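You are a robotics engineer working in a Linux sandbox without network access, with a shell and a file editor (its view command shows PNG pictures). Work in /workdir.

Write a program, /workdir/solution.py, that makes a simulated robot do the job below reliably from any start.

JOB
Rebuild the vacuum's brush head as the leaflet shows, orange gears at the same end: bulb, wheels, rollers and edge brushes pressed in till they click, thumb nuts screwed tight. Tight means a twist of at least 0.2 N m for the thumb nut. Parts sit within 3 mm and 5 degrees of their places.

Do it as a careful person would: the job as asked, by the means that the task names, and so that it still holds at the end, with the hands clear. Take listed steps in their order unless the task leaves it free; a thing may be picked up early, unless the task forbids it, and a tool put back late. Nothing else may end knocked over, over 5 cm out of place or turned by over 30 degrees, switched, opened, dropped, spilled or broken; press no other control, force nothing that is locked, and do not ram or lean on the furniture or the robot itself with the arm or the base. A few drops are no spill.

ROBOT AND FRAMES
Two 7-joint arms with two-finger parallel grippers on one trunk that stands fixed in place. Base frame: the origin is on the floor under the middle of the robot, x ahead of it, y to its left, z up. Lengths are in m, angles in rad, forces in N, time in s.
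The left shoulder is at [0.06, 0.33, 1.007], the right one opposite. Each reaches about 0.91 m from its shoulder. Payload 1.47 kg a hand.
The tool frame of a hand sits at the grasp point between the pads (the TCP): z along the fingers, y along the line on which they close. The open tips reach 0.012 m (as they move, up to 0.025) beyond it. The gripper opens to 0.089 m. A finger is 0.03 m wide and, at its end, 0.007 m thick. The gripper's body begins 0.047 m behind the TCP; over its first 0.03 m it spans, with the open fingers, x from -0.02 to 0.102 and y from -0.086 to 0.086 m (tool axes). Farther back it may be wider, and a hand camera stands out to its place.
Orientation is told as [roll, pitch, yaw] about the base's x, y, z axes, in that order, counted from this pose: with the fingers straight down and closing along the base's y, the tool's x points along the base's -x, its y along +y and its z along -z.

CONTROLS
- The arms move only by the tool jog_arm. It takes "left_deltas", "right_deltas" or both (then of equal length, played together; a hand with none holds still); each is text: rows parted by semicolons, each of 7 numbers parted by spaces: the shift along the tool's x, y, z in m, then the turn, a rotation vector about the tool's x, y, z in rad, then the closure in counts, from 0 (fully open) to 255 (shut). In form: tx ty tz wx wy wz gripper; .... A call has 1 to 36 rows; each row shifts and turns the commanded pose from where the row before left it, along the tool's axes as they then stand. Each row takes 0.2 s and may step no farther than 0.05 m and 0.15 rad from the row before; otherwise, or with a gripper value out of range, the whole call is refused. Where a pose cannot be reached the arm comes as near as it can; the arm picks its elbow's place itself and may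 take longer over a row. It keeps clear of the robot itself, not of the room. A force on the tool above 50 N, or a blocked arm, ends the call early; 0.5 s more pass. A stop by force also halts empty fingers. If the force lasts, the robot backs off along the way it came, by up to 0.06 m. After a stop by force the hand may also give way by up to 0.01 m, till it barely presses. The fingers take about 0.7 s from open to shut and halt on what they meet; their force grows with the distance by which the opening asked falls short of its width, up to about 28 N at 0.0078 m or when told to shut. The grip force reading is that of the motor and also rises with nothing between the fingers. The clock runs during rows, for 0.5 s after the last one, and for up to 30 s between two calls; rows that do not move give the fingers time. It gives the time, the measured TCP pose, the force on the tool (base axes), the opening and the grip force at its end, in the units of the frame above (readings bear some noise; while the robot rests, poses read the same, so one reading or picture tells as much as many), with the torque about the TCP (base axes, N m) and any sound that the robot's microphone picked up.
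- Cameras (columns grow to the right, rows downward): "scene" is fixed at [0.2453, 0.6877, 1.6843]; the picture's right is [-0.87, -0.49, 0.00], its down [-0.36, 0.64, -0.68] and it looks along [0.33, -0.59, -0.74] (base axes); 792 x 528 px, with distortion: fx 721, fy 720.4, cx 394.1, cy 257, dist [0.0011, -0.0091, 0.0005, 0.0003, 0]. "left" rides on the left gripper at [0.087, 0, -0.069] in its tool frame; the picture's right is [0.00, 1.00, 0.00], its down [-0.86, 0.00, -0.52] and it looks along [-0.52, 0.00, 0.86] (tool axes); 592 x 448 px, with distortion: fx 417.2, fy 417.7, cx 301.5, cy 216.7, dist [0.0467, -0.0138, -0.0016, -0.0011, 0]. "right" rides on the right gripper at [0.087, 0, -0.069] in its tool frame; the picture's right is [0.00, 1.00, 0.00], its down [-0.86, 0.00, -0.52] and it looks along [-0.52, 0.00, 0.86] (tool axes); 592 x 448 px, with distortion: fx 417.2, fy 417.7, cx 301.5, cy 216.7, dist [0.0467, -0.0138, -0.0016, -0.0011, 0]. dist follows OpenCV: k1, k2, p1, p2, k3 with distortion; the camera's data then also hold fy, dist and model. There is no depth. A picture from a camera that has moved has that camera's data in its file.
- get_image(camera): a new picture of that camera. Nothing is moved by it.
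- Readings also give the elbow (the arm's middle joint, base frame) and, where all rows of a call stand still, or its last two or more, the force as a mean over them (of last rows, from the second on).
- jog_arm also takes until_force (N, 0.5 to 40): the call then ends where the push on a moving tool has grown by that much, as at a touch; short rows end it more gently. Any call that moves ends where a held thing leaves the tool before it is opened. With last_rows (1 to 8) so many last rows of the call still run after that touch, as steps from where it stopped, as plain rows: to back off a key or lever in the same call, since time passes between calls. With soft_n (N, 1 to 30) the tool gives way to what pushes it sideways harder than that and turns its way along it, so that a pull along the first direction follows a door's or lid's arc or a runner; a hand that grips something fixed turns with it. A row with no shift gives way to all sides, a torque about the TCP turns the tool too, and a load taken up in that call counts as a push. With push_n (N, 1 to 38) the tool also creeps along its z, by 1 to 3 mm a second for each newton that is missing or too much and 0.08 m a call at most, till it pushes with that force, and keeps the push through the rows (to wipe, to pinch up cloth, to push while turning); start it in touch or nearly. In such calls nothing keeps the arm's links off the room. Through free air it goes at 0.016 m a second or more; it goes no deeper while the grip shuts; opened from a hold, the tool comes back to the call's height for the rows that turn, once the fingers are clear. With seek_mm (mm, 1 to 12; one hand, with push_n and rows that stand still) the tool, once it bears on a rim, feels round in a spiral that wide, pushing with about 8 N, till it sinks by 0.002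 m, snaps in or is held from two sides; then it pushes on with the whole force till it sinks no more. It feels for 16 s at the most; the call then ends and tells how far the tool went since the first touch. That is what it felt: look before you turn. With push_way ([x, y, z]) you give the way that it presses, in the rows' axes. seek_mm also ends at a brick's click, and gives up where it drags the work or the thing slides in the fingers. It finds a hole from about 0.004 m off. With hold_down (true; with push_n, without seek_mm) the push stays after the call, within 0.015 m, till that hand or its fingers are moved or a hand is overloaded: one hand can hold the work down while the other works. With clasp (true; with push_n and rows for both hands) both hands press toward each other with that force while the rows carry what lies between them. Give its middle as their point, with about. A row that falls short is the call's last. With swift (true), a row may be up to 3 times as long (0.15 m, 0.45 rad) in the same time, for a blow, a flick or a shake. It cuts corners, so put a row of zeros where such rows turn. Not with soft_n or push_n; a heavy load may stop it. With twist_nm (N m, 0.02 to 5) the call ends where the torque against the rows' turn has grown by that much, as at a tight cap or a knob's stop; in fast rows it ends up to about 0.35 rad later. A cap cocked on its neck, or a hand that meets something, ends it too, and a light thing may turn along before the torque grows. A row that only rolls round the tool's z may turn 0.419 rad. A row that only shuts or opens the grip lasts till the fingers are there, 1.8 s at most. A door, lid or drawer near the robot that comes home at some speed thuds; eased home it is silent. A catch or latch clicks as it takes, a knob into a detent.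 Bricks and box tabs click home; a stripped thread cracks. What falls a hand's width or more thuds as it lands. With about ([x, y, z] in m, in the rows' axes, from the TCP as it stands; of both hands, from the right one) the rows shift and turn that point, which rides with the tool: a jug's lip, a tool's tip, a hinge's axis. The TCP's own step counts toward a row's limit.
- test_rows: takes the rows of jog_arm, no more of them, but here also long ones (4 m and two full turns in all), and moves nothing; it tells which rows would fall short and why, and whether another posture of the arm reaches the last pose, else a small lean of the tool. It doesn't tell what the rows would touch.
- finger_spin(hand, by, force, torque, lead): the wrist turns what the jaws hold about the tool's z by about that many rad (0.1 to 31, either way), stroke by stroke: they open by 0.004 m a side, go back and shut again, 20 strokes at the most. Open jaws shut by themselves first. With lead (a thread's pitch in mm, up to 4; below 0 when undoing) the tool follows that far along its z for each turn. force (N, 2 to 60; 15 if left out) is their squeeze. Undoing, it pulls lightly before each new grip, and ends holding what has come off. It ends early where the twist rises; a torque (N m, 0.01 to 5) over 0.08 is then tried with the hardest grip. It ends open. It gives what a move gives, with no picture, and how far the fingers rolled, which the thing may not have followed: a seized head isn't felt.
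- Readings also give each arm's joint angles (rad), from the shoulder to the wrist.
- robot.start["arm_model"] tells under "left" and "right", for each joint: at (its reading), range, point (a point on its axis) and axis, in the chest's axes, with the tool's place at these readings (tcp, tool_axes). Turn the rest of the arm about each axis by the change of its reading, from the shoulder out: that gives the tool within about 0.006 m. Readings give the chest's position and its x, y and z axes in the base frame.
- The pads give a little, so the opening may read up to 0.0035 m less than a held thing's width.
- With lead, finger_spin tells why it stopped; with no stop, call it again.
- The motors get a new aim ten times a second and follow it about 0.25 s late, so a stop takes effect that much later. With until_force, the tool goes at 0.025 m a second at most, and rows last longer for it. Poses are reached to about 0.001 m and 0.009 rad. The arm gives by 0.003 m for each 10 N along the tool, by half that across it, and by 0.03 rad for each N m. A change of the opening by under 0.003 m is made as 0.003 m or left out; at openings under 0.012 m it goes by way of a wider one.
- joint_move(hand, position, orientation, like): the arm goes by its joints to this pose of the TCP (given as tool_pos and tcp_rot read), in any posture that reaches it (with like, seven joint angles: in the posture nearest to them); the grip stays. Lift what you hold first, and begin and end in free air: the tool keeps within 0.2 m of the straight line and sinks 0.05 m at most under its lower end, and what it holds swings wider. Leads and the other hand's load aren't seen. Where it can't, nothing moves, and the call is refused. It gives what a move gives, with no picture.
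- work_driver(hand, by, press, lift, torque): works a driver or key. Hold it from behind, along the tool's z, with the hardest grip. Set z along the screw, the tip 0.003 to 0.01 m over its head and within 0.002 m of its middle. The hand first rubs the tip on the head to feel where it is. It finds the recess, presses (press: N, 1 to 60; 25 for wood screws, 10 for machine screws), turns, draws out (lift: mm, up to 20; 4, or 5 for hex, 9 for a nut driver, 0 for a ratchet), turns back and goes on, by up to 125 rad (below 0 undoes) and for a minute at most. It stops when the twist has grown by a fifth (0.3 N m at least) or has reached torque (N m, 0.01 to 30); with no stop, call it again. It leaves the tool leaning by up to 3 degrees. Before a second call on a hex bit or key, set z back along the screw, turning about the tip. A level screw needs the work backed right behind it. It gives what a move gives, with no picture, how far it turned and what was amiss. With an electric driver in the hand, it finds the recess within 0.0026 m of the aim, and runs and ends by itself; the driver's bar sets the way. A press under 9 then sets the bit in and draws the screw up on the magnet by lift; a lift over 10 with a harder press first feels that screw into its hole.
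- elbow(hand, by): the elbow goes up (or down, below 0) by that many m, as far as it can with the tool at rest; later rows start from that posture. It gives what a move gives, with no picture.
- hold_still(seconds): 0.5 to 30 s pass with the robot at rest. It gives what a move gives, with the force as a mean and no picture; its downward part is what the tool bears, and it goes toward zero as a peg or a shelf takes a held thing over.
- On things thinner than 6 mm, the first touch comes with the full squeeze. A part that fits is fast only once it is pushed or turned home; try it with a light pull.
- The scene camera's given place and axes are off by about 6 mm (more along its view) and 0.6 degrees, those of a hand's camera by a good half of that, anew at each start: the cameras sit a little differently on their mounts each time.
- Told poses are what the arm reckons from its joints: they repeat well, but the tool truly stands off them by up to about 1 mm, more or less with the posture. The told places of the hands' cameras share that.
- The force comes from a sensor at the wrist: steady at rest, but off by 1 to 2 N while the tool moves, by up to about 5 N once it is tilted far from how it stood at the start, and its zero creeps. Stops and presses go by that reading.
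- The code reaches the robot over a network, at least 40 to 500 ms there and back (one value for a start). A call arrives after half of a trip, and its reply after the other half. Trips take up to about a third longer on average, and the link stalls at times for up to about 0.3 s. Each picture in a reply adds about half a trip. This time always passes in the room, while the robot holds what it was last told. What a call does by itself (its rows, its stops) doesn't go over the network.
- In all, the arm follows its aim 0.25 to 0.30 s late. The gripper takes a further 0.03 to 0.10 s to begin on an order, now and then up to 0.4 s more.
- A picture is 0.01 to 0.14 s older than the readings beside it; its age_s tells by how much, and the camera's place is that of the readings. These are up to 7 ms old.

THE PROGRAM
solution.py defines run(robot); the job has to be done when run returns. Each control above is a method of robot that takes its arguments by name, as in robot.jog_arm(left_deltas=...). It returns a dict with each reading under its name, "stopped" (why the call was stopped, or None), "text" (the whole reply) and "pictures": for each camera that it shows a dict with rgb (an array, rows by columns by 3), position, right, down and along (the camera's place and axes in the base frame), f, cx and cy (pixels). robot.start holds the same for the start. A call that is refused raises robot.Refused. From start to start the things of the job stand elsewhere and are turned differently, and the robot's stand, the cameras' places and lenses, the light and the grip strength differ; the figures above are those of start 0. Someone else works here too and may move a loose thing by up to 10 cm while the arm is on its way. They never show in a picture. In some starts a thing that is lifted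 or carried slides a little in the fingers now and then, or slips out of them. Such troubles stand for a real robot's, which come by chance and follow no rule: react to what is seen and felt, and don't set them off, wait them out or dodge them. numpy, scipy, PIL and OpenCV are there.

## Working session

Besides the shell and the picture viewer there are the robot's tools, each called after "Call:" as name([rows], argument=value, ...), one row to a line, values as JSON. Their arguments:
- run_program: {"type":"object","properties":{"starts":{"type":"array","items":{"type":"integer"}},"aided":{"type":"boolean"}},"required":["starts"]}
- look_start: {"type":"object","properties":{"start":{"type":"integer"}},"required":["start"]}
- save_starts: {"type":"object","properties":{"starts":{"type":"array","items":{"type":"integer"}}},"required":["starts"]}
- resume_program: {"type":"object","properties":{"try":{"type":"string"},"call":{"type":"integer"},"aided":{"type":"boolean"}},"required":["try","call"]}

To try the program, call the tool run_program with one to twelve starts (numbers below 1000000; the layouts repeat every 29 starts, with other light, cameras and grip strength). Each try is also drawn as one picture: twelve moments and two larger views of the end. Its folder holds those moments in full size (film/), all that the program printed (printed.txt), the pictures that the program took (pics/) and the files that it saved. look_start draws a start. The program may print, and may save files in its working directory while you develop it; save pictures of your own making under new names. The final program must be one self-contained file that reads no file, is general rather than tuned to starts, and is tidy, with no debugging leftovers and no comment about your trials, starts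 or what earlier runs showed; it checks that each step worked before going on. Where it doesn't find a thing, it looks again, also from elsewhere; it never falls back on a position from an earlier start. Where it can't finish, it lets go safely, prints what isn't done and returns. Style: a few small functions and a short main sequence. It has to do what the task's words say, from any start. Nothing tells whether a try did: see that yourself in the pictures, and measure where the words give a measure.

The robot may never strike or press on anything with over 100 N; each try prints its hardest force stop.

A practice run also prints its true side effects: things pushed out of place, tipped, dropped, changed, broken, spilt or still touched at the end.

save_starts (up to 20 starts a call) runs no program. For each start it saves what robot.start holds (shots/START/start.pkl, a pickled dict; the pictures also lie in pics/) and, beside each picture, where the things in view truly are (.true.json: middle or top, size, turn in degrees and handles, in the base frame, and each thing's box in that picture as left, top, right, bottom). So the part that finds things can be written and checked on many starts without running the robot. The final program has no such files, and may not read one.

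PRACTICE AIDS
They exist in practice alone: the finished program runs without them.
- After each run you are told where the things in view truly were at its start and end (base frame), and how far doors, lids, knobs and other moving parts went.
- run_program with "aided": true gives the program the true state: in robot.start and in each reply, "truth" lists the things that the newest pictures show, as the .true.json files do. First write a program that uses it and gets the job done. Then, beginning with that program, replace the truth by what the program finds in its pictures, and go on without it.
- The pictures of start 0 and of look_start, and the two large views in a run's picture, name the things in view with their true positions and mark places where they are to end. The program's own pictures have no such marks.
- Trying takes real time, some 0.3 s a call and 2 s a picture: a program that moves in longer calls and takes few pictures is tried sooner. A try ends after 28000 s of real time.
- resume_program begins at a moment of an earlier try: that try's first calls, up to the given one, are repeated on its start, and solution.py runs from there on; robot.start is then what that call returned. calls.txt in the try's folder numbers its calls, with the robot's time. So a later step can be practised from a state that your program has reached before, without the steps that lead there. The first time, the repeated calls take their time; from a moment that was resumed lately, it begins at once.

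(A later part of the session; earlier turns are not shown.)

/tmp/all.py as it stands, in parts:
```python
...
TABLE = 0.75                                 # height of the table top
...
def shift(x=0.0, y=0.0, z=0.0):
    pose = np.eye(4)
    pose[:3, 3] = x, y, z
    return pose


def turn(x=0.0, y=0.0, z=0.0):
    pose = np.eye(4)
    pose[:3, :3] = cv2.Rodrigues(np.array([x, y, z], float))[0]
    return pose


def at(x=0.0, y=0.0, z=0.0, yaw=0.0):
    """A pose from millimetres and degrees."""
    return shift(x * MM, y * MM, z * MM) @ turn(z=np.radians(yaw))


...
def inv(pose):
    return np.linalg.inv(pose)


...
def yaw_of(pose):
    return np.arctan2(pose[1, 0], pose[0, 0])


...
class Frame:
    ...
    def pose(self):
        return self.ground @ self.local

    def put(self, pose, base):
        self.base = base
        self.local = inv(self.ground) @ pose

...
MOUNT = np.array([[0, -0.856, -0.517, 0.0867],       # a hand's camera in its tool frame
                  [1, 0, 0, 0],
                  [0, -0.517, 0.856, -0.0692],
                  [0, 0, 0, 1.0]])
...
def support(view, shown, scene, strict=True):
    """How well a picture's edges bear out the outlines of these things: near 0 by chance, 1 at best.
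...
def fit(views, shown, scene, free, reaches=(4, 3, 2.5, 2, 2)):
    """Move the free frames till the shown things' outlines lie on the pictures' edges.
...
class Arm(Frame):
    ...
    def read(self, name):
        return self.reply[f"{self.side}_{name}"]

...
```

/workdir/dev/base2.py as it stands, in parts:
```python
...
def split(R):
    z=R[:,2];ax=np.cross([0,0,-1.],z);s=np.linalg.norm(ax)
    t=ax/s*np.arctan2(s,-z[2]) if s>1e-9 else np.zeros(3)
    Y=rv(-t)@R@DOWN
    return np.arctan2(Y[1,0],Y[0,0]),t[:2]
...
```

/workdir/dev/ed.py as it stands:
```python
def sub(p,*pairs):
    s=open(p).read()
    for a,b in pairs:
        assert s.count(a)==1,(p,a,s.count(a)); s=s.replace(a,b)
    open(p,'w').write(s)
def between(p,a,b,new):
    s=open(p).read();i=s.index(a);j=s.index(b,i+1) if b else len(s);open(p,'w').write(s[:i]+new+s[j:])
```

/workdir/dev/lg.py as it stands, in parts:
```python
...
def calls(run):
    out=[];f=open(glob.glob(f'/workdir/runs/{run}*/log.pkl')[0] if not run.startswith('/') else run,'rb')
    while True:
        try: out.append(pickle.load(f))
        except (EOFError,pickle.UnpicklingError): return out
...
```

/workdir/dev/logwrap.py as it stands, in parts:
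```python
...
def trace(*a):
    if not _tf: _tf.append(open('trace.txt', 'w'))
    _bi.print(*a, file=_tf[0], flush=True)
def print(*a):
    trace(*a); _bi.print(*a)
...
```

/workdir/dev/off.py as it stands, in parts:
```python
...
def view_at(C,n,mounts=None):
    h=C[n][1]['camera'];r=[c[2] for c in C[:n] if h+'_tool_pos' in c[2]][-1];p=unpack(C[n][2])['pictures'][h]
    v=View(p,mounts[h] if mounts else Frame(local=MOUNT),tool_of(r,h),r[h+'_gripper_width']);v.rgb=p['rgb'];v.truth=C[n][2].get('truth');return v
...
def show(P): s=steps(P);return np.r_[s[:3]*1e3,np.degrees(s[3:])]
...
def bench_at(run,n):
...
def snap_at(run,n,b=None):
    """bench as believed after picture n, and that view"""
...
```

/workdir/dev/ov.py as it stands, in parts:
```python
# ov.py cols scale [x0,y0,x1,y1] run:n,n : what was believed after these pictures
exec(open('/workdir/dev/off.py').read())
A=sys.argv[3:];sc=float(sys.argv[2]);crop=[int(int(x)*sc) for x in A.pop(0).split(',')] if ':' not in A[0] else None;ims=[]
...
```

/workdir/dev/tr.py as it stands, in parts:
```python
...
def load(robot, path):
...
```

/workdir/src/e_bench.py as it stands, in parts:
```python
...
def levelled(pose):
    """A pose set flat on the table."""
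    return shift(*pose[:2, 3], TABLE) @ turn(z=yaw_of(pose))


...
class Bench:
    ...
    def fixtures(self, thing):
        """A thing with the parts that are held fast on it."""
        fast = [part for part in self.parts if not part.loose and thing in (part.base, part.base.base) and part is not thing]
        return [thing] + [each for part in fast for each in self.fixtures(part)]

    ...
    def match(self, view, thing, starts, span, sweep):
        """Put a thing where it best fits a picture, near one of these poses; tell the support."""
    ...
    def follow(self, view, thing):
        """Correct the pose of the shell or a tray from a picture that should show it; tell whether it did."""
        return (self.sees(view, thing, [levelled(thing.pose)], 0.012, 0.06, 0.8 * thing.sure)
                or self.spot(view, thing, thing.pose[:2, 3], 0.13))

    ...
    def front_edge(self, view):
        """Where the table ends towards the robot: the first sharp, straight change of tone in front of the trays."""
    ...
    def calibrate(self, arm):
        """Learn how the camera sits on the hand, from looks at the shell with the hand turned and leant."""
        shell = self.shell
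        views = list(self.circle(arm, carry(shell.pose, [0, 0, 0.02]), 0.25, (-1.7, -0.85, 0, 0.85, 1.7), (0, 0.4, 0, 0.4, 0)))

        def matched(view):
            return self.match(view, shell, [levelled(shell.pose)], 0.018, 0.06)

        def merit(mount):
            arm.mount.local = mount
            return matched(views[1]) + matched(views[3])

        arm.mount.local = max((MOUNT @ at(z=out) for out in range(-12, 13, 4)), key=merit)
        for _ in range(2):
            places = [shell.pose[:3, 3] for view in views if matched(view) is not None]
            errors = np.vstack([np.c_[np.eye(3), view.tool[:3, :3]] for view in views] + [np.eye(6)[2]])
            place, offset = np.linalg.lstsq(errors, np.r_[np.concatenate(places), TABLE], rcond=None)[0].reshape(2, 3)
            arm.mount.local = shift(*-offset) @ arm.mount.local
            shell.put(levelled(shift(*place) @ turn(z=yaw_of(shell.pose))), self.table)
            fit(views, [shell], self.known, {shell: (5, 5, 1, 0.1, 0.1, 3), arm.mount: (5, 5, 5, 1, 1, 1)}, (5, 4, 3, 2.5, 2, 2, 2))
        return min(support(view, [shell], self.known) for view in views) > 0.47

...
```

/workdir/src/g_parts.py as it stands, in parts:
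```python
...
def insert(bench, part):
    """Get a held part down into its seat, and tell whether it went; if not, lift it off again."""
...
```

View /workdir/view/a.png

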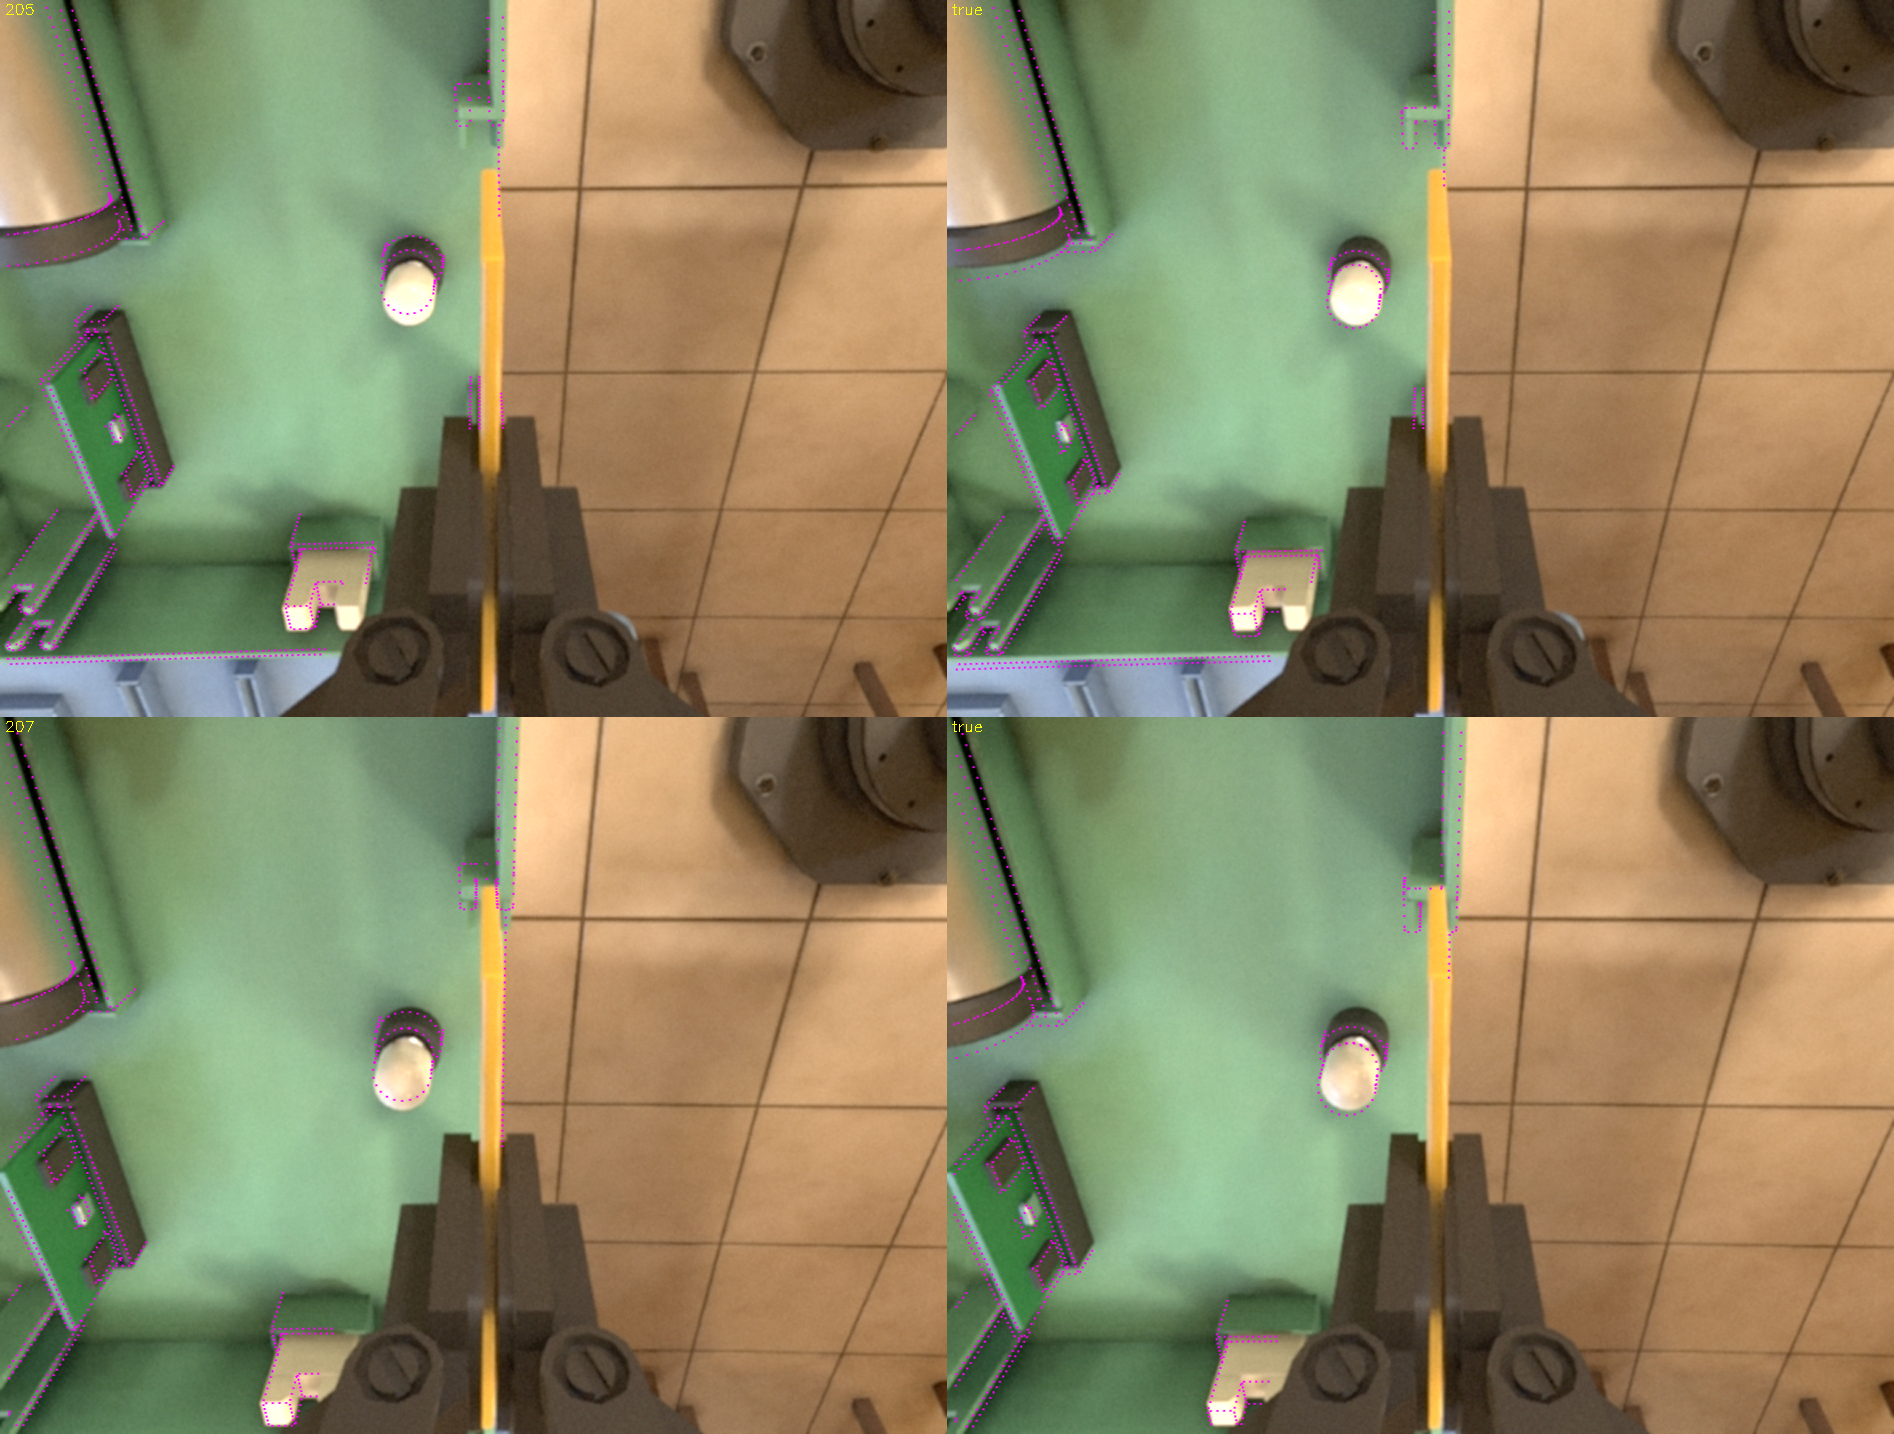

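```bash
cd /workdir; ls runs/*/snaps.pkl; grep -c "held" runs/0{18,19,21,22}*/trace.txt; grep -E "calibrate" runs/0{17,18,19,21}*/trace.txt | cut -c6-150; s(){ awk -v a=$2 -v b=$3 '/^  #/{n=substr($1,2)+0} n>=a&&n<=b' runs/$1/trace.txt | cut -c1-${4:-190}; }; s 022_start294 0 33 120 | grep -v "^    match \.$"
```

```text
runs/017_start1/snaps.pkl
runs/017_start10/snaps.pkl
runs/017_start3/snaps.pkl
runs/018_start101/snaps.pkl
runs/018_start102/snaps.pkl
runs/018_start103/snaps.pkl
runs/018_start104/snaps.pkl
runs/019_start121/snaps.pkl
runs/019_start124/snaps.pkl
runs/019_start127/snaps.pkl
runs/019_start137/snaps.pkl
runs/021_start201/snaps.pkl
runs/021_start202/snaps.pkl
runs/021_start203/snaps.pkl
runs/021_start204/snaps.pkl
runs/022_start292/snaps.pkl
runs/022_start294/snaps.pkl
runs/022_start295/snaps.pkl
runs/022_start296/snaps.pkl
runs/018_start101/trace.txt:34
runs/018_start102/trace.txt:30
runs/018_start103/trace.txt:34
runs/018_start104/trace.txt:46
runs/019_start121/trace.txt:4
runs/019_start124/trace.txt:0
runs/019_start127/trace.txt:0
runs/019_start137/trace.txt:0
runs/021_start201/trace.txt:5
runs/021_start202/trace.txt:9
runs/021_start203/trace.txt:8
runs/021_start204/trace.txt:7
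runs/022_start292/trace.txt:42
runs/022_start294/trace.txt:71
runs/022_start295/trace.txt:38
runs/022_start296/trace.txt:120
017_start0/trace.txt:    calibrate (np.True_, [1.4, 1.3, -1.0, 0.1, -0.2, 0.3], [698.8, -44.8, -0.5, 0.0, 0.1, -89.7])
017_start0/trace.txt:    calibrate (np.True_, [3.6, -4.4, 0.4, 0.0, 0.2, 0.3], [698.9, -45.5, -0.7, 0.0, -0.1, -89.0])
017_start1/trace.txt:    calibrate (np.True_, [1.7, 4.0, 0.2, -0.2, -0.4, 1.4], [675.0, 95.2, 0.3, 0.3, 0.1, -91.0])
017_start1/trace.txt:    calibrate (np.True_, [-1.7, -2.1, -1.5, 0.6, 0.4, -0.3], [674.7, 94.5, 0.7, 0.1, -0.0, -89.5])
017_start10/trace.txt:    calibrate (np.True_, [0.1, -0.2, -1.2, -0.5, -0.3, 1.3], [682.6, -22.9, -0.6, 0.2, 0.2, -11.6])
017_start10/trace.txt:    calibrate (np.True_, [2.3, 0.6, -2.7, 0.0, -0.2, 0.1], [682.8, -22.4, 0.3, 0.0, -0.1, -10.0])
017_start3/trace.txt:    calibrate (np.True_, [-4.8, 2.6, -6.9, -0.4, 0.2, -0.9], [739.2, 116.3, 1.6, -0.0, -0.0, -4.7])
017_start3/trace.txt:    calibrate (np.True_, [0.4, -3.9, -3.0, -0.1, 0.0, -0.1], [741.6, 116.6, -0.4, 0.0, -0.0, -5.8])
018_start101/trace.txt:    calibrate (np.True_, [-1.8, 1.5, -2.1, -0.6, -0.1, 0.2], [704.8, 57.2, -1.1, 0.1, -0.0, -5.4])
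018_start101/trace.txt:    calibrate (np.True_, [2.0, -1.9, 1.5, 0.3, 0.2, 0.0], [703.7, 56.2, -0.1, 0.0, 0.0, -5.4])
018_start102/trace.txt:    calibrate (np.True_, [1.4, -0.9, -2.8, 0.2, 0.2, -0.7], [616.1, 2.5, -0.9, -0.0, 0.0, -81.1])
018_start102/trace.txt:    calibrate (np.True_, [0.1, 0.5, -5.6, -0.2, 0.3, -0.4], [616.6, 2.2, -0.3, -0.1, 0.0, -81.7])
018_start103/trace.txt:    calibrate (np.True_, [0.9, 1.5, -1.1, -0.2, -0.0, 0.4], [694.7, 139.6, -1.6, 0.0, 0.0, -169.0])
018_start103/trace.txt:    calibrate (np.True_, [1.2, 0.4, 0.2, 0.1, 0.2, -0.4], [694.4, 140.0, -0.6, -0.0, 0.0, -168.5])
018_start104/trace.txt:    calibrate (np.True_, [-0.5, 3.1, -3.2, -0.1, 0.2, -0.0], [673.3, -15.8, 2.2, 0.2, 0.1, 159.1])
018_start104/trace.txt:    calibrate (np.True_, [-0.8, 0.3, -0.4, 0.0, -0.4, 0.7], [674.0, -16.3, -1.6, -0.0, -0.1, 158.5])
019_start121/trace.txt:    calibrate (np.True_, [3.1, -0.6, 2.6, 0.0, -0.1, 0.4], [690.6, -104.6, 0.1, 0.0, 0.0, 15.0])
019_start121/trace.txt:    calibrate (np.True_, [-0.3, -0.5, -3.6, -0.3, 0.5, -0.4], [690.9, -104.8, -0.1, -0.1, 0.1, 15.1])
019_start124/trace.txt:    calibrate (np.True_, [-0.4, 2.9, 0.2, -0.0, -0.1, -0.8], [676.3, -25.4, -0.3, 0.1, 0.0, 167.9])
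019_start124/trace.txt:    calibrate (np.True_, [-0.5, 1.5, -2.5, -0.2, 0.3, -0.2], [675.9, -25.0, -1.1, 0.1, 0.1, 167.6])
019_start127/trace.txt:    calibrate (np.True_, [0.8, 1.8, -7.2, 0.0, -0.7, 1.3], [694.9, 57.8, 1.1, 0.1, -0.0, 92.5])
019_start127/trace.txt:    calibrate (np.True_, [-1.0, 0.2, 5.4, -0.7, -0.1, -0.2], [695.4, 58.2, 0.8, 0.1, 0.1, 93.3])
019_start137/trace.txt:    calibrate (np.True_, [-3.1, -0.1, 9.6, -0.3, 0.2, -0.3], [699.8, 108.8, -1.4, 0.0, -0.2, -84.7])
019_start137/trace.txt:    calibrate (np.True_, [3.1, -0.3, -5.9, 0.2, 0.1, -0.1], [698.8, 108.6, 0.2, 0.1, -0.1, -84.7])
021_start201/trace.txt:    calibrate (np.True_, [1.0, -2.7, 2.7, 0.0, 0.2, -1.0], [724.4, -99.3, 1.4, 0.0, -0.3, -83.1])
021_start201/trace.txt:    calibrate (np.True_, [5.1, -1.6, -3.7, 0.2, -0.6, 0.5], [724.9, -98.6, -1.7, 0.0, -0.2, -84.3])
021_start202/trace.txt:    calibrate (np.True_, [-3.1, -0.7, 3.3, -0.4, 0.2, -1.3], [715.3, 75.9, -2.8, 0.3, 0.2, -179.7])
021_start202/trace.txt:    calibrate (np.True_, [3.2, -3.8, 11.2, -0.2, -0.3, -0.1], [714.6, 74.4, -1.7, -0.1, 0.1, 179.5])
021_start203/trace.txt:    calibrate (np.True_, [-0.6, -1.8, -0.0, -0.1, -0.1, 0.1], [698.6, -45.1, 0.0, 0.1, -0.1, -89.6])
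021_start203/trace.txt:    calibrate (np.True_, [2.2, -2.1, -1.4, 0.1, -0.6, 0.6], [699.5, -44.8, -0.4, 0.3, 0.0, -89.9])
021_start204/trace.txt:    calibrate (np.True_, [-1.1, 2.1, 6.6, -0.1, 0.5, -0.4], [674.3, 95.0, 0.1, 0.0, -0.2, -88.8])
021_start204/trace.txt:    calibrate (np.True_, [1.8, 1.3, 4.5, -0.5, -0.2, 0.0], [674.3, 96.5, 0.2, 0.2, 0.0, -89.9])
  #1 t4 joint L  [419.9, 419.7, 230.1] [0.1, -0.1, 180.0] F [0.2, -0.1, 0.5] T [0.01, 0.02, 0.0] w88.9 f0   
  #2 t9 joint R  [419.8, -420.0, 230.0] [-0.1, -0.1, -179.9] F [0.1, -0.1, -0.1] T [0.01, 0.01, 0.0] w88.9 f0   
  #3 t11 jog_a L  [620.4, 329.9, 430.0] [0.1, 33.2, -179.7] F [0.3, -0.4, 0.4] T [0.05, 0.06, 0.02] w88.9 f0   
  #4 pic left  real 32
  #5 t14 jog_a L  [618.8, 49.7, 428.9] [0.0, 33.2, 179.9] F [0.2, -0.8, 0.0] T [0.1, 0.04, 0.04] w88.9 f0 q3 0.46  
  #6 pic left  real 41
  #7 t19 jog_a L  [421.5, 420.4, 230.3] [-0.2, 0.1, 179.8] F [0.2, 0.0, 0.4] T [-0.01, 0.03, -0.01] w88.9 f0   
  #8 t22 jog_a R  [620.7, -329.5, 429.3] [0.0, 32.8, 179.9] F [0.0, 0.3, 0.1] T [-0.03, 0.01, 0.0] w88.9 f0   
  #9 pic right  real 66
  #10 t25 jog_a R  [619.4, -49.5, 430.5] [-0.1, 33.2, 179.9] F [-0.4, 0.2, 0.0] T [-0.02, -0.04, -0.01] w88.9 f0 q3 0.48
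  #11 pic right  real 74
    match shell span 0.250 -> 0.67 [677.3, -91.7, -1.9, 0.1, 0.0, -75.3]
  #12 t32 jog_a R  [682.8, -111.6, 175.0] [0.0, 0.2, 103.5] F [0.3, 0.1, -0.4] T [-0.03, 0.05, 0.0] w88.9 f0   
  #13 pic right  real 97
  #14 t35 jog_a R  [637.3, -123.7, 168.0] [-17.8, 15.1, 150.1] F [-0.2, 0.2, 0.4] T [-0.03, 0.01, 0.0] w88.9 f0 q3 0.45 
  #15 pic right  real 105
  #16 t38 jog_a R  [696.6, -84.5, 175.1] [-0.2, 0.1, -158.7] F [0.2, 0.2, 0.0] T [-0.03, 0.03, 0.01] w88.9 f0 q3 0.50  
  #17 pic right  real 115
  #18 t42 jog_a R  [626.7, -95.5, 168.2] [17.9, 14.7, -107.7] F [0.1, -0.7, 0.1] T [0.06, 0.01, 0.04] w88.9 f0 q3 0.78  
  #19 pic right  real 125
  #20 t45 jog_a R  [667.8, -73.6, 174.3] [-0.1, 0.0, -61.6] F [0.0, 0.0, -0.1] T [0.0, 0.0, 0.0] w88.9 f0 q3 0.80  
  #21 pic right  real 135
    calibrate (np.True_, [0.2, 0.5, -2.7, 0.3, -0.1, 1.1], [677.2, -94.0, 1.2, 0.0, -0.0, -76.1])
  #22 t75 jog_a R  [418.7, -420.0, 229.1] [-0.2, 0.5, 179.7] F [0.2, 0.2, 0.2] T [-0.03, 0.03, 0.0] w88.9 f0 q3 0.58  
  #23 t77 joint R  [420.0, -420.1, 229.8] [0.0, 0.3, 179.9] F [0.4, -0.1, 0.3] T [0.0, 0.05, -0.01] w88.9 f0   
  #24 t82 jog_a L  [638.5, -90.7, 176.2] [-11.4, -1.6, 48.6] F [-0.2, -0.4, 0.0] T [0.06, -0.03, 0.01] w88.9 f0   
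  #25 pic left  real 257
  #26 t86 jog_a L  [627.6, -81.0, 169.1] [-17.2, 14.9, 94.1] F [0.3, -0.4, 0.3] T [0.06, 0.05, 0.0] w88.9 f0   
  #27 pic left  real 267
  #28 t89 jog_a L  [668.1, -87.0, 179.4] [-0.1, 11.9, 145.6] F [-0.1, 0.2, 0.5] T [-0.02, 0.0, -0.01] w88.9 f0   
  #29 pic left  real 277
  #30 t92 jog_a L  [646.8, -52.4, 170.9] [17.6, 14.9, -163.1] F [0.2, 0.1, 0.4] T [0.02, 0.01, 0.0] w88.9 f0   
  #31 pic left  real 285
  #32 t96 jog_a L  [661.3, -57.5, 173.9] [11.4, -1.4, -117.1] F [0.2, 0.1, 0.4] T [0.0, 0.03, -0.02] w88.9 f0   
  #33 pic left  real 295
    calibrate (np.True_, [-1.2, -0.4, -0.9, -0.3, 0.1, 0.2], [677.5, -93.4, -2.1, 0.1, 0.1, -75.5])
    match drive tray span 0.250 -> 0.60 [748.8, 235.9, 0.5, 0.1, 0.0, -88.2]
    match sole tray span 0.250 -> 0.64 [737.6, -429.9, 0.4, -0.0, 0.0, -91.0]
    match sole plate span 0.250 -> 0.68 [0.5, 58.4, 12.4, 0.2, 0.1, 0.0]
    match thumb nut span 0.250 -> 0.83 [-29.6, -124.6, 10.0, -0.0, -0.0, 91.0]
    match thumb nut span 0.250 -> 0.80 [30.6, -124.6, 10.0, 0.0, -0.0, 91.0]
    match edge brush span 0.250 -> 0.57 [-94.6, -129.9, 13.3, 0.0, -0.0, -89.1]
    match edge brush span 0.250 -> 0.52 [95.4, -129.8, 13.3, 0.0, 0.0, -89.5]
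--- state 33 circuit board
```

```bash
cd /workdir; cat > /tmp/cal.py <<'E'
exec(open('/workdir/dev/off.py').read())
import re
def cal(b,arm,views,kind):
    shell=b.shell
    def matched(view): return b.match(view, shell, [levelled(shell.pose)], 0.018, 0.06)
    def merit(mount):
        arm.mount.local = mount
        return matched(views[1]) + matched(views[3])
    arm.mount.local = max((MOUNT @ at(z=out) for out in range(-12, 13, 4)), key=merit)
    for _ in range(2):
        places = [shell.pose[:3, 3] for view in views if matched(view) is not None]
        errors = np.vstack([np.c_[np.eye(3), view.tool[:3, :3]] for view in views] + [np.eye(6)[2]*kind['w']])
        place, offset = np.linalg.lstsq(errors, np.r_[np.concatenate(places), TABLE*kind['w']], rcond=None)[0].reshape(2, 3)
        arm.mount.local = shift(*-offset) @ arm.mount.local
        shell.put(levelled(shift(*place) @ turn(z=yaw_of(shell.pose))), b.table)
        for k in range(kind.get('n',1)):
            fit(views, [shell], b.known, {shell: kind['slack'], arm.mount: (5, 5, 5, 1, 1, 1)}, (5, 4, 3, 2.5, 2, 2, 2))
    return [round(support(v,[shell],b.known),2) for v in views]
KINDS={'old':None,'z0':dict(w=10,slack=(5,5,0,0,0,3)),'z0n':dict(w=10,slack=(5,5,0,0,0,3),n=3)}
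for run in sys.argv[1:]:
    T=open(f'/workdir/runs/{run}/trace.txt').read().split('\n')
    pics=[(int(l.split()[0][1:]),l.split()[2],T[i+1:i+3]) for i,l in enumerate(T) if re.match(r'  #\d+ pic',l)]
    calv={h:[n for n,hh,_ in pics if hh==h and 12<n<=33] for h in ('left','right')}
    use=[(n,h) for n,h,nx in pics if nx[0].startswith('    held') and nx[1].startswith('    match shell span 0.012')]
    use=[u for i,u in enumerate(use) if i==0 or u[0]-use[i-1][0]>18][:14]
    b,_=snap_at(run,33);M={'old':{a.side:a.mount.local for a in b.arms}};S0=b.shell.pose
    for name,kind in KINDS.items():
        if kind is None: continue
        M[name]={}
        for a in b.arms:
            if not any(h==a.side for n,h in use): continue
            views=[snap_at(run,n,b)[1] for n in calv[a.side]];snap_at(run,calv['right'][-1],b);b.shell.put(levelled(S0),b.table)
            sup=cal(b,a,views,kind);M[name][a.side]=a.mount.local
            print(run,name,a.side,show(inv(MOUNT)@a.mount.local),show(b.shell.local)[[0,1,2,5]],sup,flush=True)
    E={k:[] for k in M}
    for n,h in use:
        for name in M:
            b,v=snap_at(run,n,b);v.mount.local=M[name][h]
            t=[t for t in v.truth if 'shell' in t['name']]
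            if not t: continue
            b.follow(v,b.shell);e=(b.shell.pose[:3,3]-[*t[0]['centre'][:2],TABLE])*1e3
            E[name].append(np.r_[v.tool[:2,0]@e[:2],v.tool[:2,1]@e[:2],e[2],support(v,b.fixtures(b.shell),b.known)])
    for name in M:
        e=np.array(E[name]);print('RES',run,name,'mean',e.mean(0),'rms',np.sqrt((e[:,:3]**2).mean(0)),'along',e[:,0].round(1),flush=True)
E
(OMP_NUM_THREADS=1 timeout 560 python3 /tmp/cal.py 022_start294 022_start292 018_start101 018_start102 > /tmp/c1.txt 2>&1 &  OMP_NUM_THREADS=1 timeout 560 python3 /tmp/cal.py 022_start295 018_start104 018_start103 > /tmp/c2.txt 2>&1; wait); cat /tmp/c1.txt /tmp/c2.txt
```

```text
022_start294 z0 left [-1.72  0.81 -2.62 -0.24  0.2   0.07] [676.99 -93.02  -0.   -75.4 ] [np.float64(0.66), np.float64(0.72), np.float64(0.71), np.float64(0.68), np.float64(0.68)]
022_start294 z0 right [ 0.62  0.08 -1.7   0.32 -0.13  1.01] [677.35 -93.89   0.   -76.1 ] [np.float64(0.71), np.float64(0.74), np.float64(0.69), np.float64(0.66), np.float64(0.66)]
022_start294 z0n left [-1.72  0.84 -2.62 -0.23  0.2   0.09] [676.99 -93.02  -0.   -75.41] [np.float64(0.66), np.float64(0.72), np.float64(0.71), np.float64(0.68), np.float64(0.68)]
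022_start294 z0n right [ 0.92  0.21 -1.63  0.34 -0.19  1.08] [677.28 -93.89   0.   -76.19] [np.float64(0.71), np.float64(0.74), np.float64(0.7), np.float64(0.65), np.float64(0.66)]
RES 022_start294 old mean [ 0.35  0.3  -0.99  0.6 ] rms [1.09 1.08 1.13] along [ 0.2  1.3 -0.5  1.   1.2  0.6  1.   2.5 -0.4 -1.1 -0.9 -0.6]
RES 022_start294 z0 mean [ 0.04  0.12 -0.18  0.64] rms [0.6  0.66 0.41] along [-0.   0.7 -0.2  0.7  0.8 -0.   0.4  0.7 -0.5 -0.1 -1.  -0.9]
RES 022_start294 z0n mean [ 0.03  0.13 -0.19  0.64] rms [0.61 0.67 0.41] along [-0.   0.7 -0.2  0.7  0.8 -0.   0.4  0.7 -0.5 -0.1 -1.1 -0.9]
022_start292 z0 left [ 1.86  1.65 -1.69 -0.07 -0.25 -0.36] [684.48   9.23  -0.    19.42] [np.float64(0.72), np.float64(0.72), np.float64(0.75), np.float64(0.76), np.float64(0.7)]
022_start292 z0 right [-0.64 -4.09 -0.81  0.16 -0.18  0.19] [684.24   9.7    0.    19.03] [np.float64(0.66), np.float64(0.64), np.float64(0.73), np.float64(0.72), np.float64(0.71)]
022_start292 z0n left [ 1.86  1.66 -1.7  -0.07 -0.25 -0.36] [684.48   9.23  -0.    19.42] [np.float64(0.72), np.float64(0.72), np.float64(0.75), np.float64(0.76), np.float64(0.7)]
022_start292 z0n right [-0.64 -4.08 -0.81  0.17 -0.18  0.19] [684.24   9.7    0.    19.03] [np.float64(0.66), np.float64(0.64), np.float64(0.73), np.float64(0.72), np.float64(0.71)]
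RES 022_start292 old mean [-0.13  0.31 -0.02  0.66] rms [1.08 0.54 0.51] along [-0.3  0.5  0.1  0.5  0.5  0.2 -0.9  1.4  0.3 -3.1 -0.4 -0.6]
RES 022_start292 z0 mean [-0.29  0.05  0.42  0.66] rms [0.81 0.46 0.69] along [-0.4  0.4  0.1 -0.   0.3  0.  -1.1 -0.4  0.1 -2.4  0.2 -0.2]
RES 022_start292 z0n mean [-0.29  0.05  0.42  0.66] rms [0.81 0.46 0.69] along [-0.4  0.4  0.1 -0.   0.3  0.  -1.1 -0.4  0.1 -2.4  0.2 -0.2]
018_start101 z0 left [ 2.03 -1.77  1.41  0.32  0.25  0.03] [703.72  56.15  -0.    -5.4 ] [np.float64(0.72), np.float64(0.72), np.float64(0.75), np.float64(0.73), np.float64(0.7)]
018_start101 z0 right [-1.92  1.97 -2.97 -0.56 -0.05  0.27] [704.57  56.98  -0.    -5.43] [np.float64(0.62), np.float64(0.7), np.float64(0.69), np.float64(0.65), np.float64(0.65)]
018_start101 z0n left [ 2.03 -1.77  1.41  0.32  0.25  0.03] [703.72  56.15  -0.    -5.41] [np.float64(0.72), np.float64(0.72), np.float64(0.75), np.float64(0.73), np.float64(0.7)]
018_start101 z0n right [-1.93  1.97 -2.97 -0.56 -0.05  0.27] [704.57  56.98  -0.    -5.43] [np.float64(0.62), np.float64(0.7), np.float64(0.69), np.float64(0.65), np.float64(0.65)]
RES 018_start101 old mean [-23.81 -51.2   -0.12   0.42] rms [ 52.99 120.48   0.19] along [  -1.2   -0.4    0.3    0.7 -118.5]
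RES 018_start101 z0 mean [-23.81 -51.21  -0.05   0.42] rms [ 52.99 120.48   0.16] along [  -1.1   -0.4    0.2    0.7 -118.5]
RES 018_start101 z0n mean [-23.81 -51.21  -0.05   0.42] rms [ 52.99 120.48   0.16] along [  -1.1   -0.4    0.3    0.7 -118.5]
018_start102 z0 left [ 0.15  0.61 -5.87 -0.23  0.31 -0.3 ] [616.52   2.29  -0.   -81.81] [np.float64(0.7), np.float64(0.74), np.float64(0.71), np.float64(0.71), np.float64(0.67)]
018_start102 z0 right [ 1.93 -0.35 -3.54  0.22  0.04 -0.41] [615.98   2.48  -0.   -81.46] [np.float64(0.74), np.float64(0.74), np.float64(0.71), np.float64(0.53), np.float64(0.71)]
022_start295 z0 left [-0.66 -3.29 -1.5   0.06 -0.11  0.33] [ 690.79 -104.83    0.     14.77] [np.float64(0.71), np.float64(0.7), np.float64(0.72), np.float64(0.75), np.float64(0.71)]
022_start295 z0 right [ 2.32  2.1  -2.75 -0.11 -0.11 -0.38] [ 690.08 -105.09   -0.     15.12] [np.float64(0.67), np.float64(0.68), np.float64(0.73), np.float64(0.69), np.float64(0.68)]
022_start295 z0n left [-0.65 -3.29 -1.5   0.06 -0.12  0.33] [ 690.79 -104.83    0.     14.76] [np.float64(0.71), np.float64(0.7), np.float64(0.72), np.float64(0.75), np.float64(0.71)]
022_start295 z0n right [ 2.31  2.09 -2.75 -0.11 -0.11 -0.39] [ 690.08 -105.09   -0.     15.12] [np.float64(0.67), np.float64(0.68), np.float64(0.73), np.float64(0.69), np.float64(0.68)]
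RES 022_start295 old mean [-0.03  0.09  0.21  0.65] rms [0.51 0.35 0.39] along [-1.2  0.6  0.1  0.   0.3 -0.3  0.3 -0.2 -0.4  0.3 -0.6 -0.4  1.   0.1]
RES 022_start295 z0 mean [-0.03  0.18  0.4   0.65] rms [0.53 0.34 0.57] along [-1.1  0.6  0.1  0.4  0.3 -0.2  0.6 -0.1 -0.6 -0.1 -0.6 -0.4  0.8 -0.1]
RES 022_start295 z0n mean [-0.02  0.18  0.4   0.65] rms [0.53 0.34 0.57] along [-1.1  0.6  0.1  0.4  0.3 -0.2  0.6 -0.  -0.6 -0.1 -0.6 -0.5  0.8 -0.1]
018_start104 z0 left [-0.9   1.57 -1.89  0.15 -0.38  0.56] [673.72 -16.14  -0.   158.59] [np.float64(0.7), np.float64(0.71), np.float64(0.72), np.float64(0.67), np.float64(0.67)]
018_start104 z0 right [ 1.06  2.55 -1.3  -0.02 -0.14  0.05] [673.55 -15.72   0.   158.96] [np.float64(0.69), np.float64(0.73), np.float64(0.71), np.float64(0.57), np.float64(0.74)]
018_start104 z0n left [-0.91  1.57 -1.89  0.15 -0.38  0.56] [673.72 -16.15  -0.   158.59] [np.float64(0.7), np.float64(0.71), np.float64(0.72), np.float64(0.67), np.float64(0.67)]
018_start104 z0n right [ 0.97  2.55 -1.28 -0.03 -0.11  0.02] [673.54 -15.73   0.   159.01] [np.float64(0.68), np.float64(0.74), np.float64(0.71), np.float64(0.55), np.float64(0.74)]
RES 018_start104 old mean [ 0.41  0.55 -0.18  0.63] rms [0.86 1.29 1.26] along [ 1.2 -0.7  0.7  0.   0.6 -0.7  1.8 -0.2  0.4  0.9]
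RES 018_start104 z0 mean [0.45 0.82 0.55 0.66] rms [0.82 1.34 0.71] along [ 0.8 -0.8  0.6 -0.1  0.5 -0.6  1.2  1.5  0.5  0.9]
RES 018_start104 z0n mean [0.44 0.77 0.54 0.66] rms [0.8  1.25 0.7 ] along [ 0.8 -0.8  0.6 -0.1  0.5 -0.6  1.2  1.4  0.5  0.8]
018_start103 z0 left [ 1.44  0.91 -0.3   0.16  0.16 -0.28] [ 694.28  140.04   -0.   -168.66] [np.float64(0.7), np.float64(0.72), np.float64(0.7), np.float64(0.68), np.float64(0.68)]
018_start103 z0 right [ 0.69  2.4  -2.58 -0.17  0.03  0.32] [ 694.29  139.26   -0.   -168.87] [np.float64(0.7), np.float64(0.71), np.float64(0.68), np.float64(0.68), np.float64(0.68)]
018_start103 z0n left [ 1.42  0.92 -0.3   0.16  0.17 -0.29] [ 694.28  140.04   -0.   -168.65] [np.float64(0.7), np.float64(0.72), np.float64(0.7), np.float64(0.68), np.float64(0.68)]
018_start103 z0n right [ 0.71  2.41 -2.59 -0.16  0.03  0.32] [ 694.28  139.26   -0.   -168.88] [np.float64(0.7), np.float64(0.71), np.float64(0.68), np.float64(0.68), np.float64(0.68)]
RES 018_start103 old mean [ 0.34  0.21 -0.65  0.62] rms [1.76 0.65 0.73] along [-0.6 -0.2  0.5  0.6 -0.8  3.8 -2.3  1.9]
RES 018_start103 z0 mean [0.21 0.26 0.24 0.62] rms [1.59 0.58 0.66] along [-0.6 -0.2  0.3  0.3 -0.9  3.3 -2.3  1.8]
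RES 018_start103 z0n mean [0.22 0.26 0.24 0.62] rms [1.59 0.58 0.67] along [-0.6 -0.2  0.3  0.4 -0.8  3.3 -2.3  1.8]
```

```bash
cd /workdir; python3 - <<'E'
import sys; sys.path.insert(0,'dev')
from ed import *
sub('src/e_bench.py',("{shell: (5, 5, 1, 0.1, 0.1, 3), arm.mount","{shell: (5, 5, 0, 0, 0, 3), arm.mount"),
("+ [np.eye(6)[2]])\n","+ [10 * np.eye(6)[2]])\n"),("np.r_[np.concatenate(places), TABLE]","np.r_[np.concatenate(places), 10 * TABLE]"))
E
python3 dev/lg.py 4 0.8 022_start296:4,6,11,9 022_start294:4,6,11,9 022_start295:4,6,11,9 022_start292:4,6,11,9; cat > /tmp/r2.py <<'E'
exec(open('/workdir/dev/off.py').read())
for run in sorted(glob.glob('/workdir/runs/0[12][1289]_*')):
    run=run.split('/')[-1]
    if not glob.glob(f'/workdir/runs/{run}/state33.pkl'): continue
    b=bench_at(run,33);C=calls(f'/workdir/runs/{run}/log.pkl') if 0 else None
    f=open(f'/workdir/runs/{run}/log.pkl','rb');C=[pickle.load(f) for _ in range(13)]
    V=[view_at(C,n,{a.side:a.mount for a in b.arms}) for n in (4,6,11,9)]
    print(run,round(b.edge,3),[round(b.front_edge(v),3) for v in V],[round(t.pose[0,3],3) for t in b.trays])
E
OMP_NUM_THREADS=1 timeout 500 python3 /tmp/r2.py
```

```text
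018_start101 0.482 [np.float64(0.481), np.float64(0.481), np.float64(0.483), np.float64(0.481)] [np.float64(0.695), np.float64(0.705)]
018_start102 0.482 [np.float64(0.48), np.float64(0.482), np.float64(0.482), np.float64(0.48)] [np.float64(0.69), np.float64(0.688)]
018_start103 0.483 [np.float64(0.484), np.float64(0.484), np.float64(0.482), np.float64(0.48)] [np.float64(0.692), np.float64(0.698)]
018_start104 0.48 [np.float64(0.481), np.float64(0.481), np.float64(0.479), np.float64(0.477)] [np.float64(0.695), np.float64(0.687)]
019_start121 0.482 [np.float64(0.482), np.float64(0.482), np.float64(0.482), np.float64(0.482)] [np.float64(0.698), np.float64(0.7)]
019_start124 0.482 [np.float64(0.481), np.float64(0.483), np.float64(0.481), np.float64(0.479)] [np.float64(0.687), np.float64(0.688)]
019_start127 0.479 [np.float64(0.48), np.float64(0.478), np.float64(0.48), np.float64(0.478)] [np.float64(0.689), np.float64(0.688)]
019_start137 0.484 [np.float64(0.482), np.float64(0.484), np.float64(0.484), np.float64(0.484)] [np.float64(0.711), np.float64(0.694)]
021_start201 0.534 [np.float64(0.533), np.float64(0.535), np.float64(0.533), np.float64(0.535)] [np.float64(0.739), np.float64(0.743)]
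021_start202 0.548 [np.float64(0.532), np.float64(0.562), np.float64(0.534), np.float64(0.532)] [np.float64(0.736), np.float64(0.739)]
021_start203 0.482 [np.float64(0.483), np.float64(0.483), np.float64(0.481), np.float64(0.481)] [np.float64(0.704), np.float64(0.689)]
021_start204 0.482 [np.float64(0.481), np.float64(0.481), np.float64(0.483), np.float64(0.481)] [np.float64(0.698), np.float64(0.695)]
022_start292 0.481 [np.float64(0.483), np.float64(0.481), np.float64(0.481), np.float64(0.481)] [np.float64(0.707), np.float64(0.689)]
022_start294 0.531 [np.float64(0.53), np.float64(0.53), np.float64(0.532), np.float64(0.532)] [np.float64(0.749), np.float64(0.738)]
022_start295 0.481 [np.float64(0.481), np.float64(0.481), np.float64(0.481), np.float64(0.479)] [np.float64(0.697), np.float64(0.698)]
022_start296 0.472 [np.float64(0.532), np.float64(0.532), np.float64(0.412), np.float64(0.532)] [np.float64(0.746), np.float64(0.744)]
```

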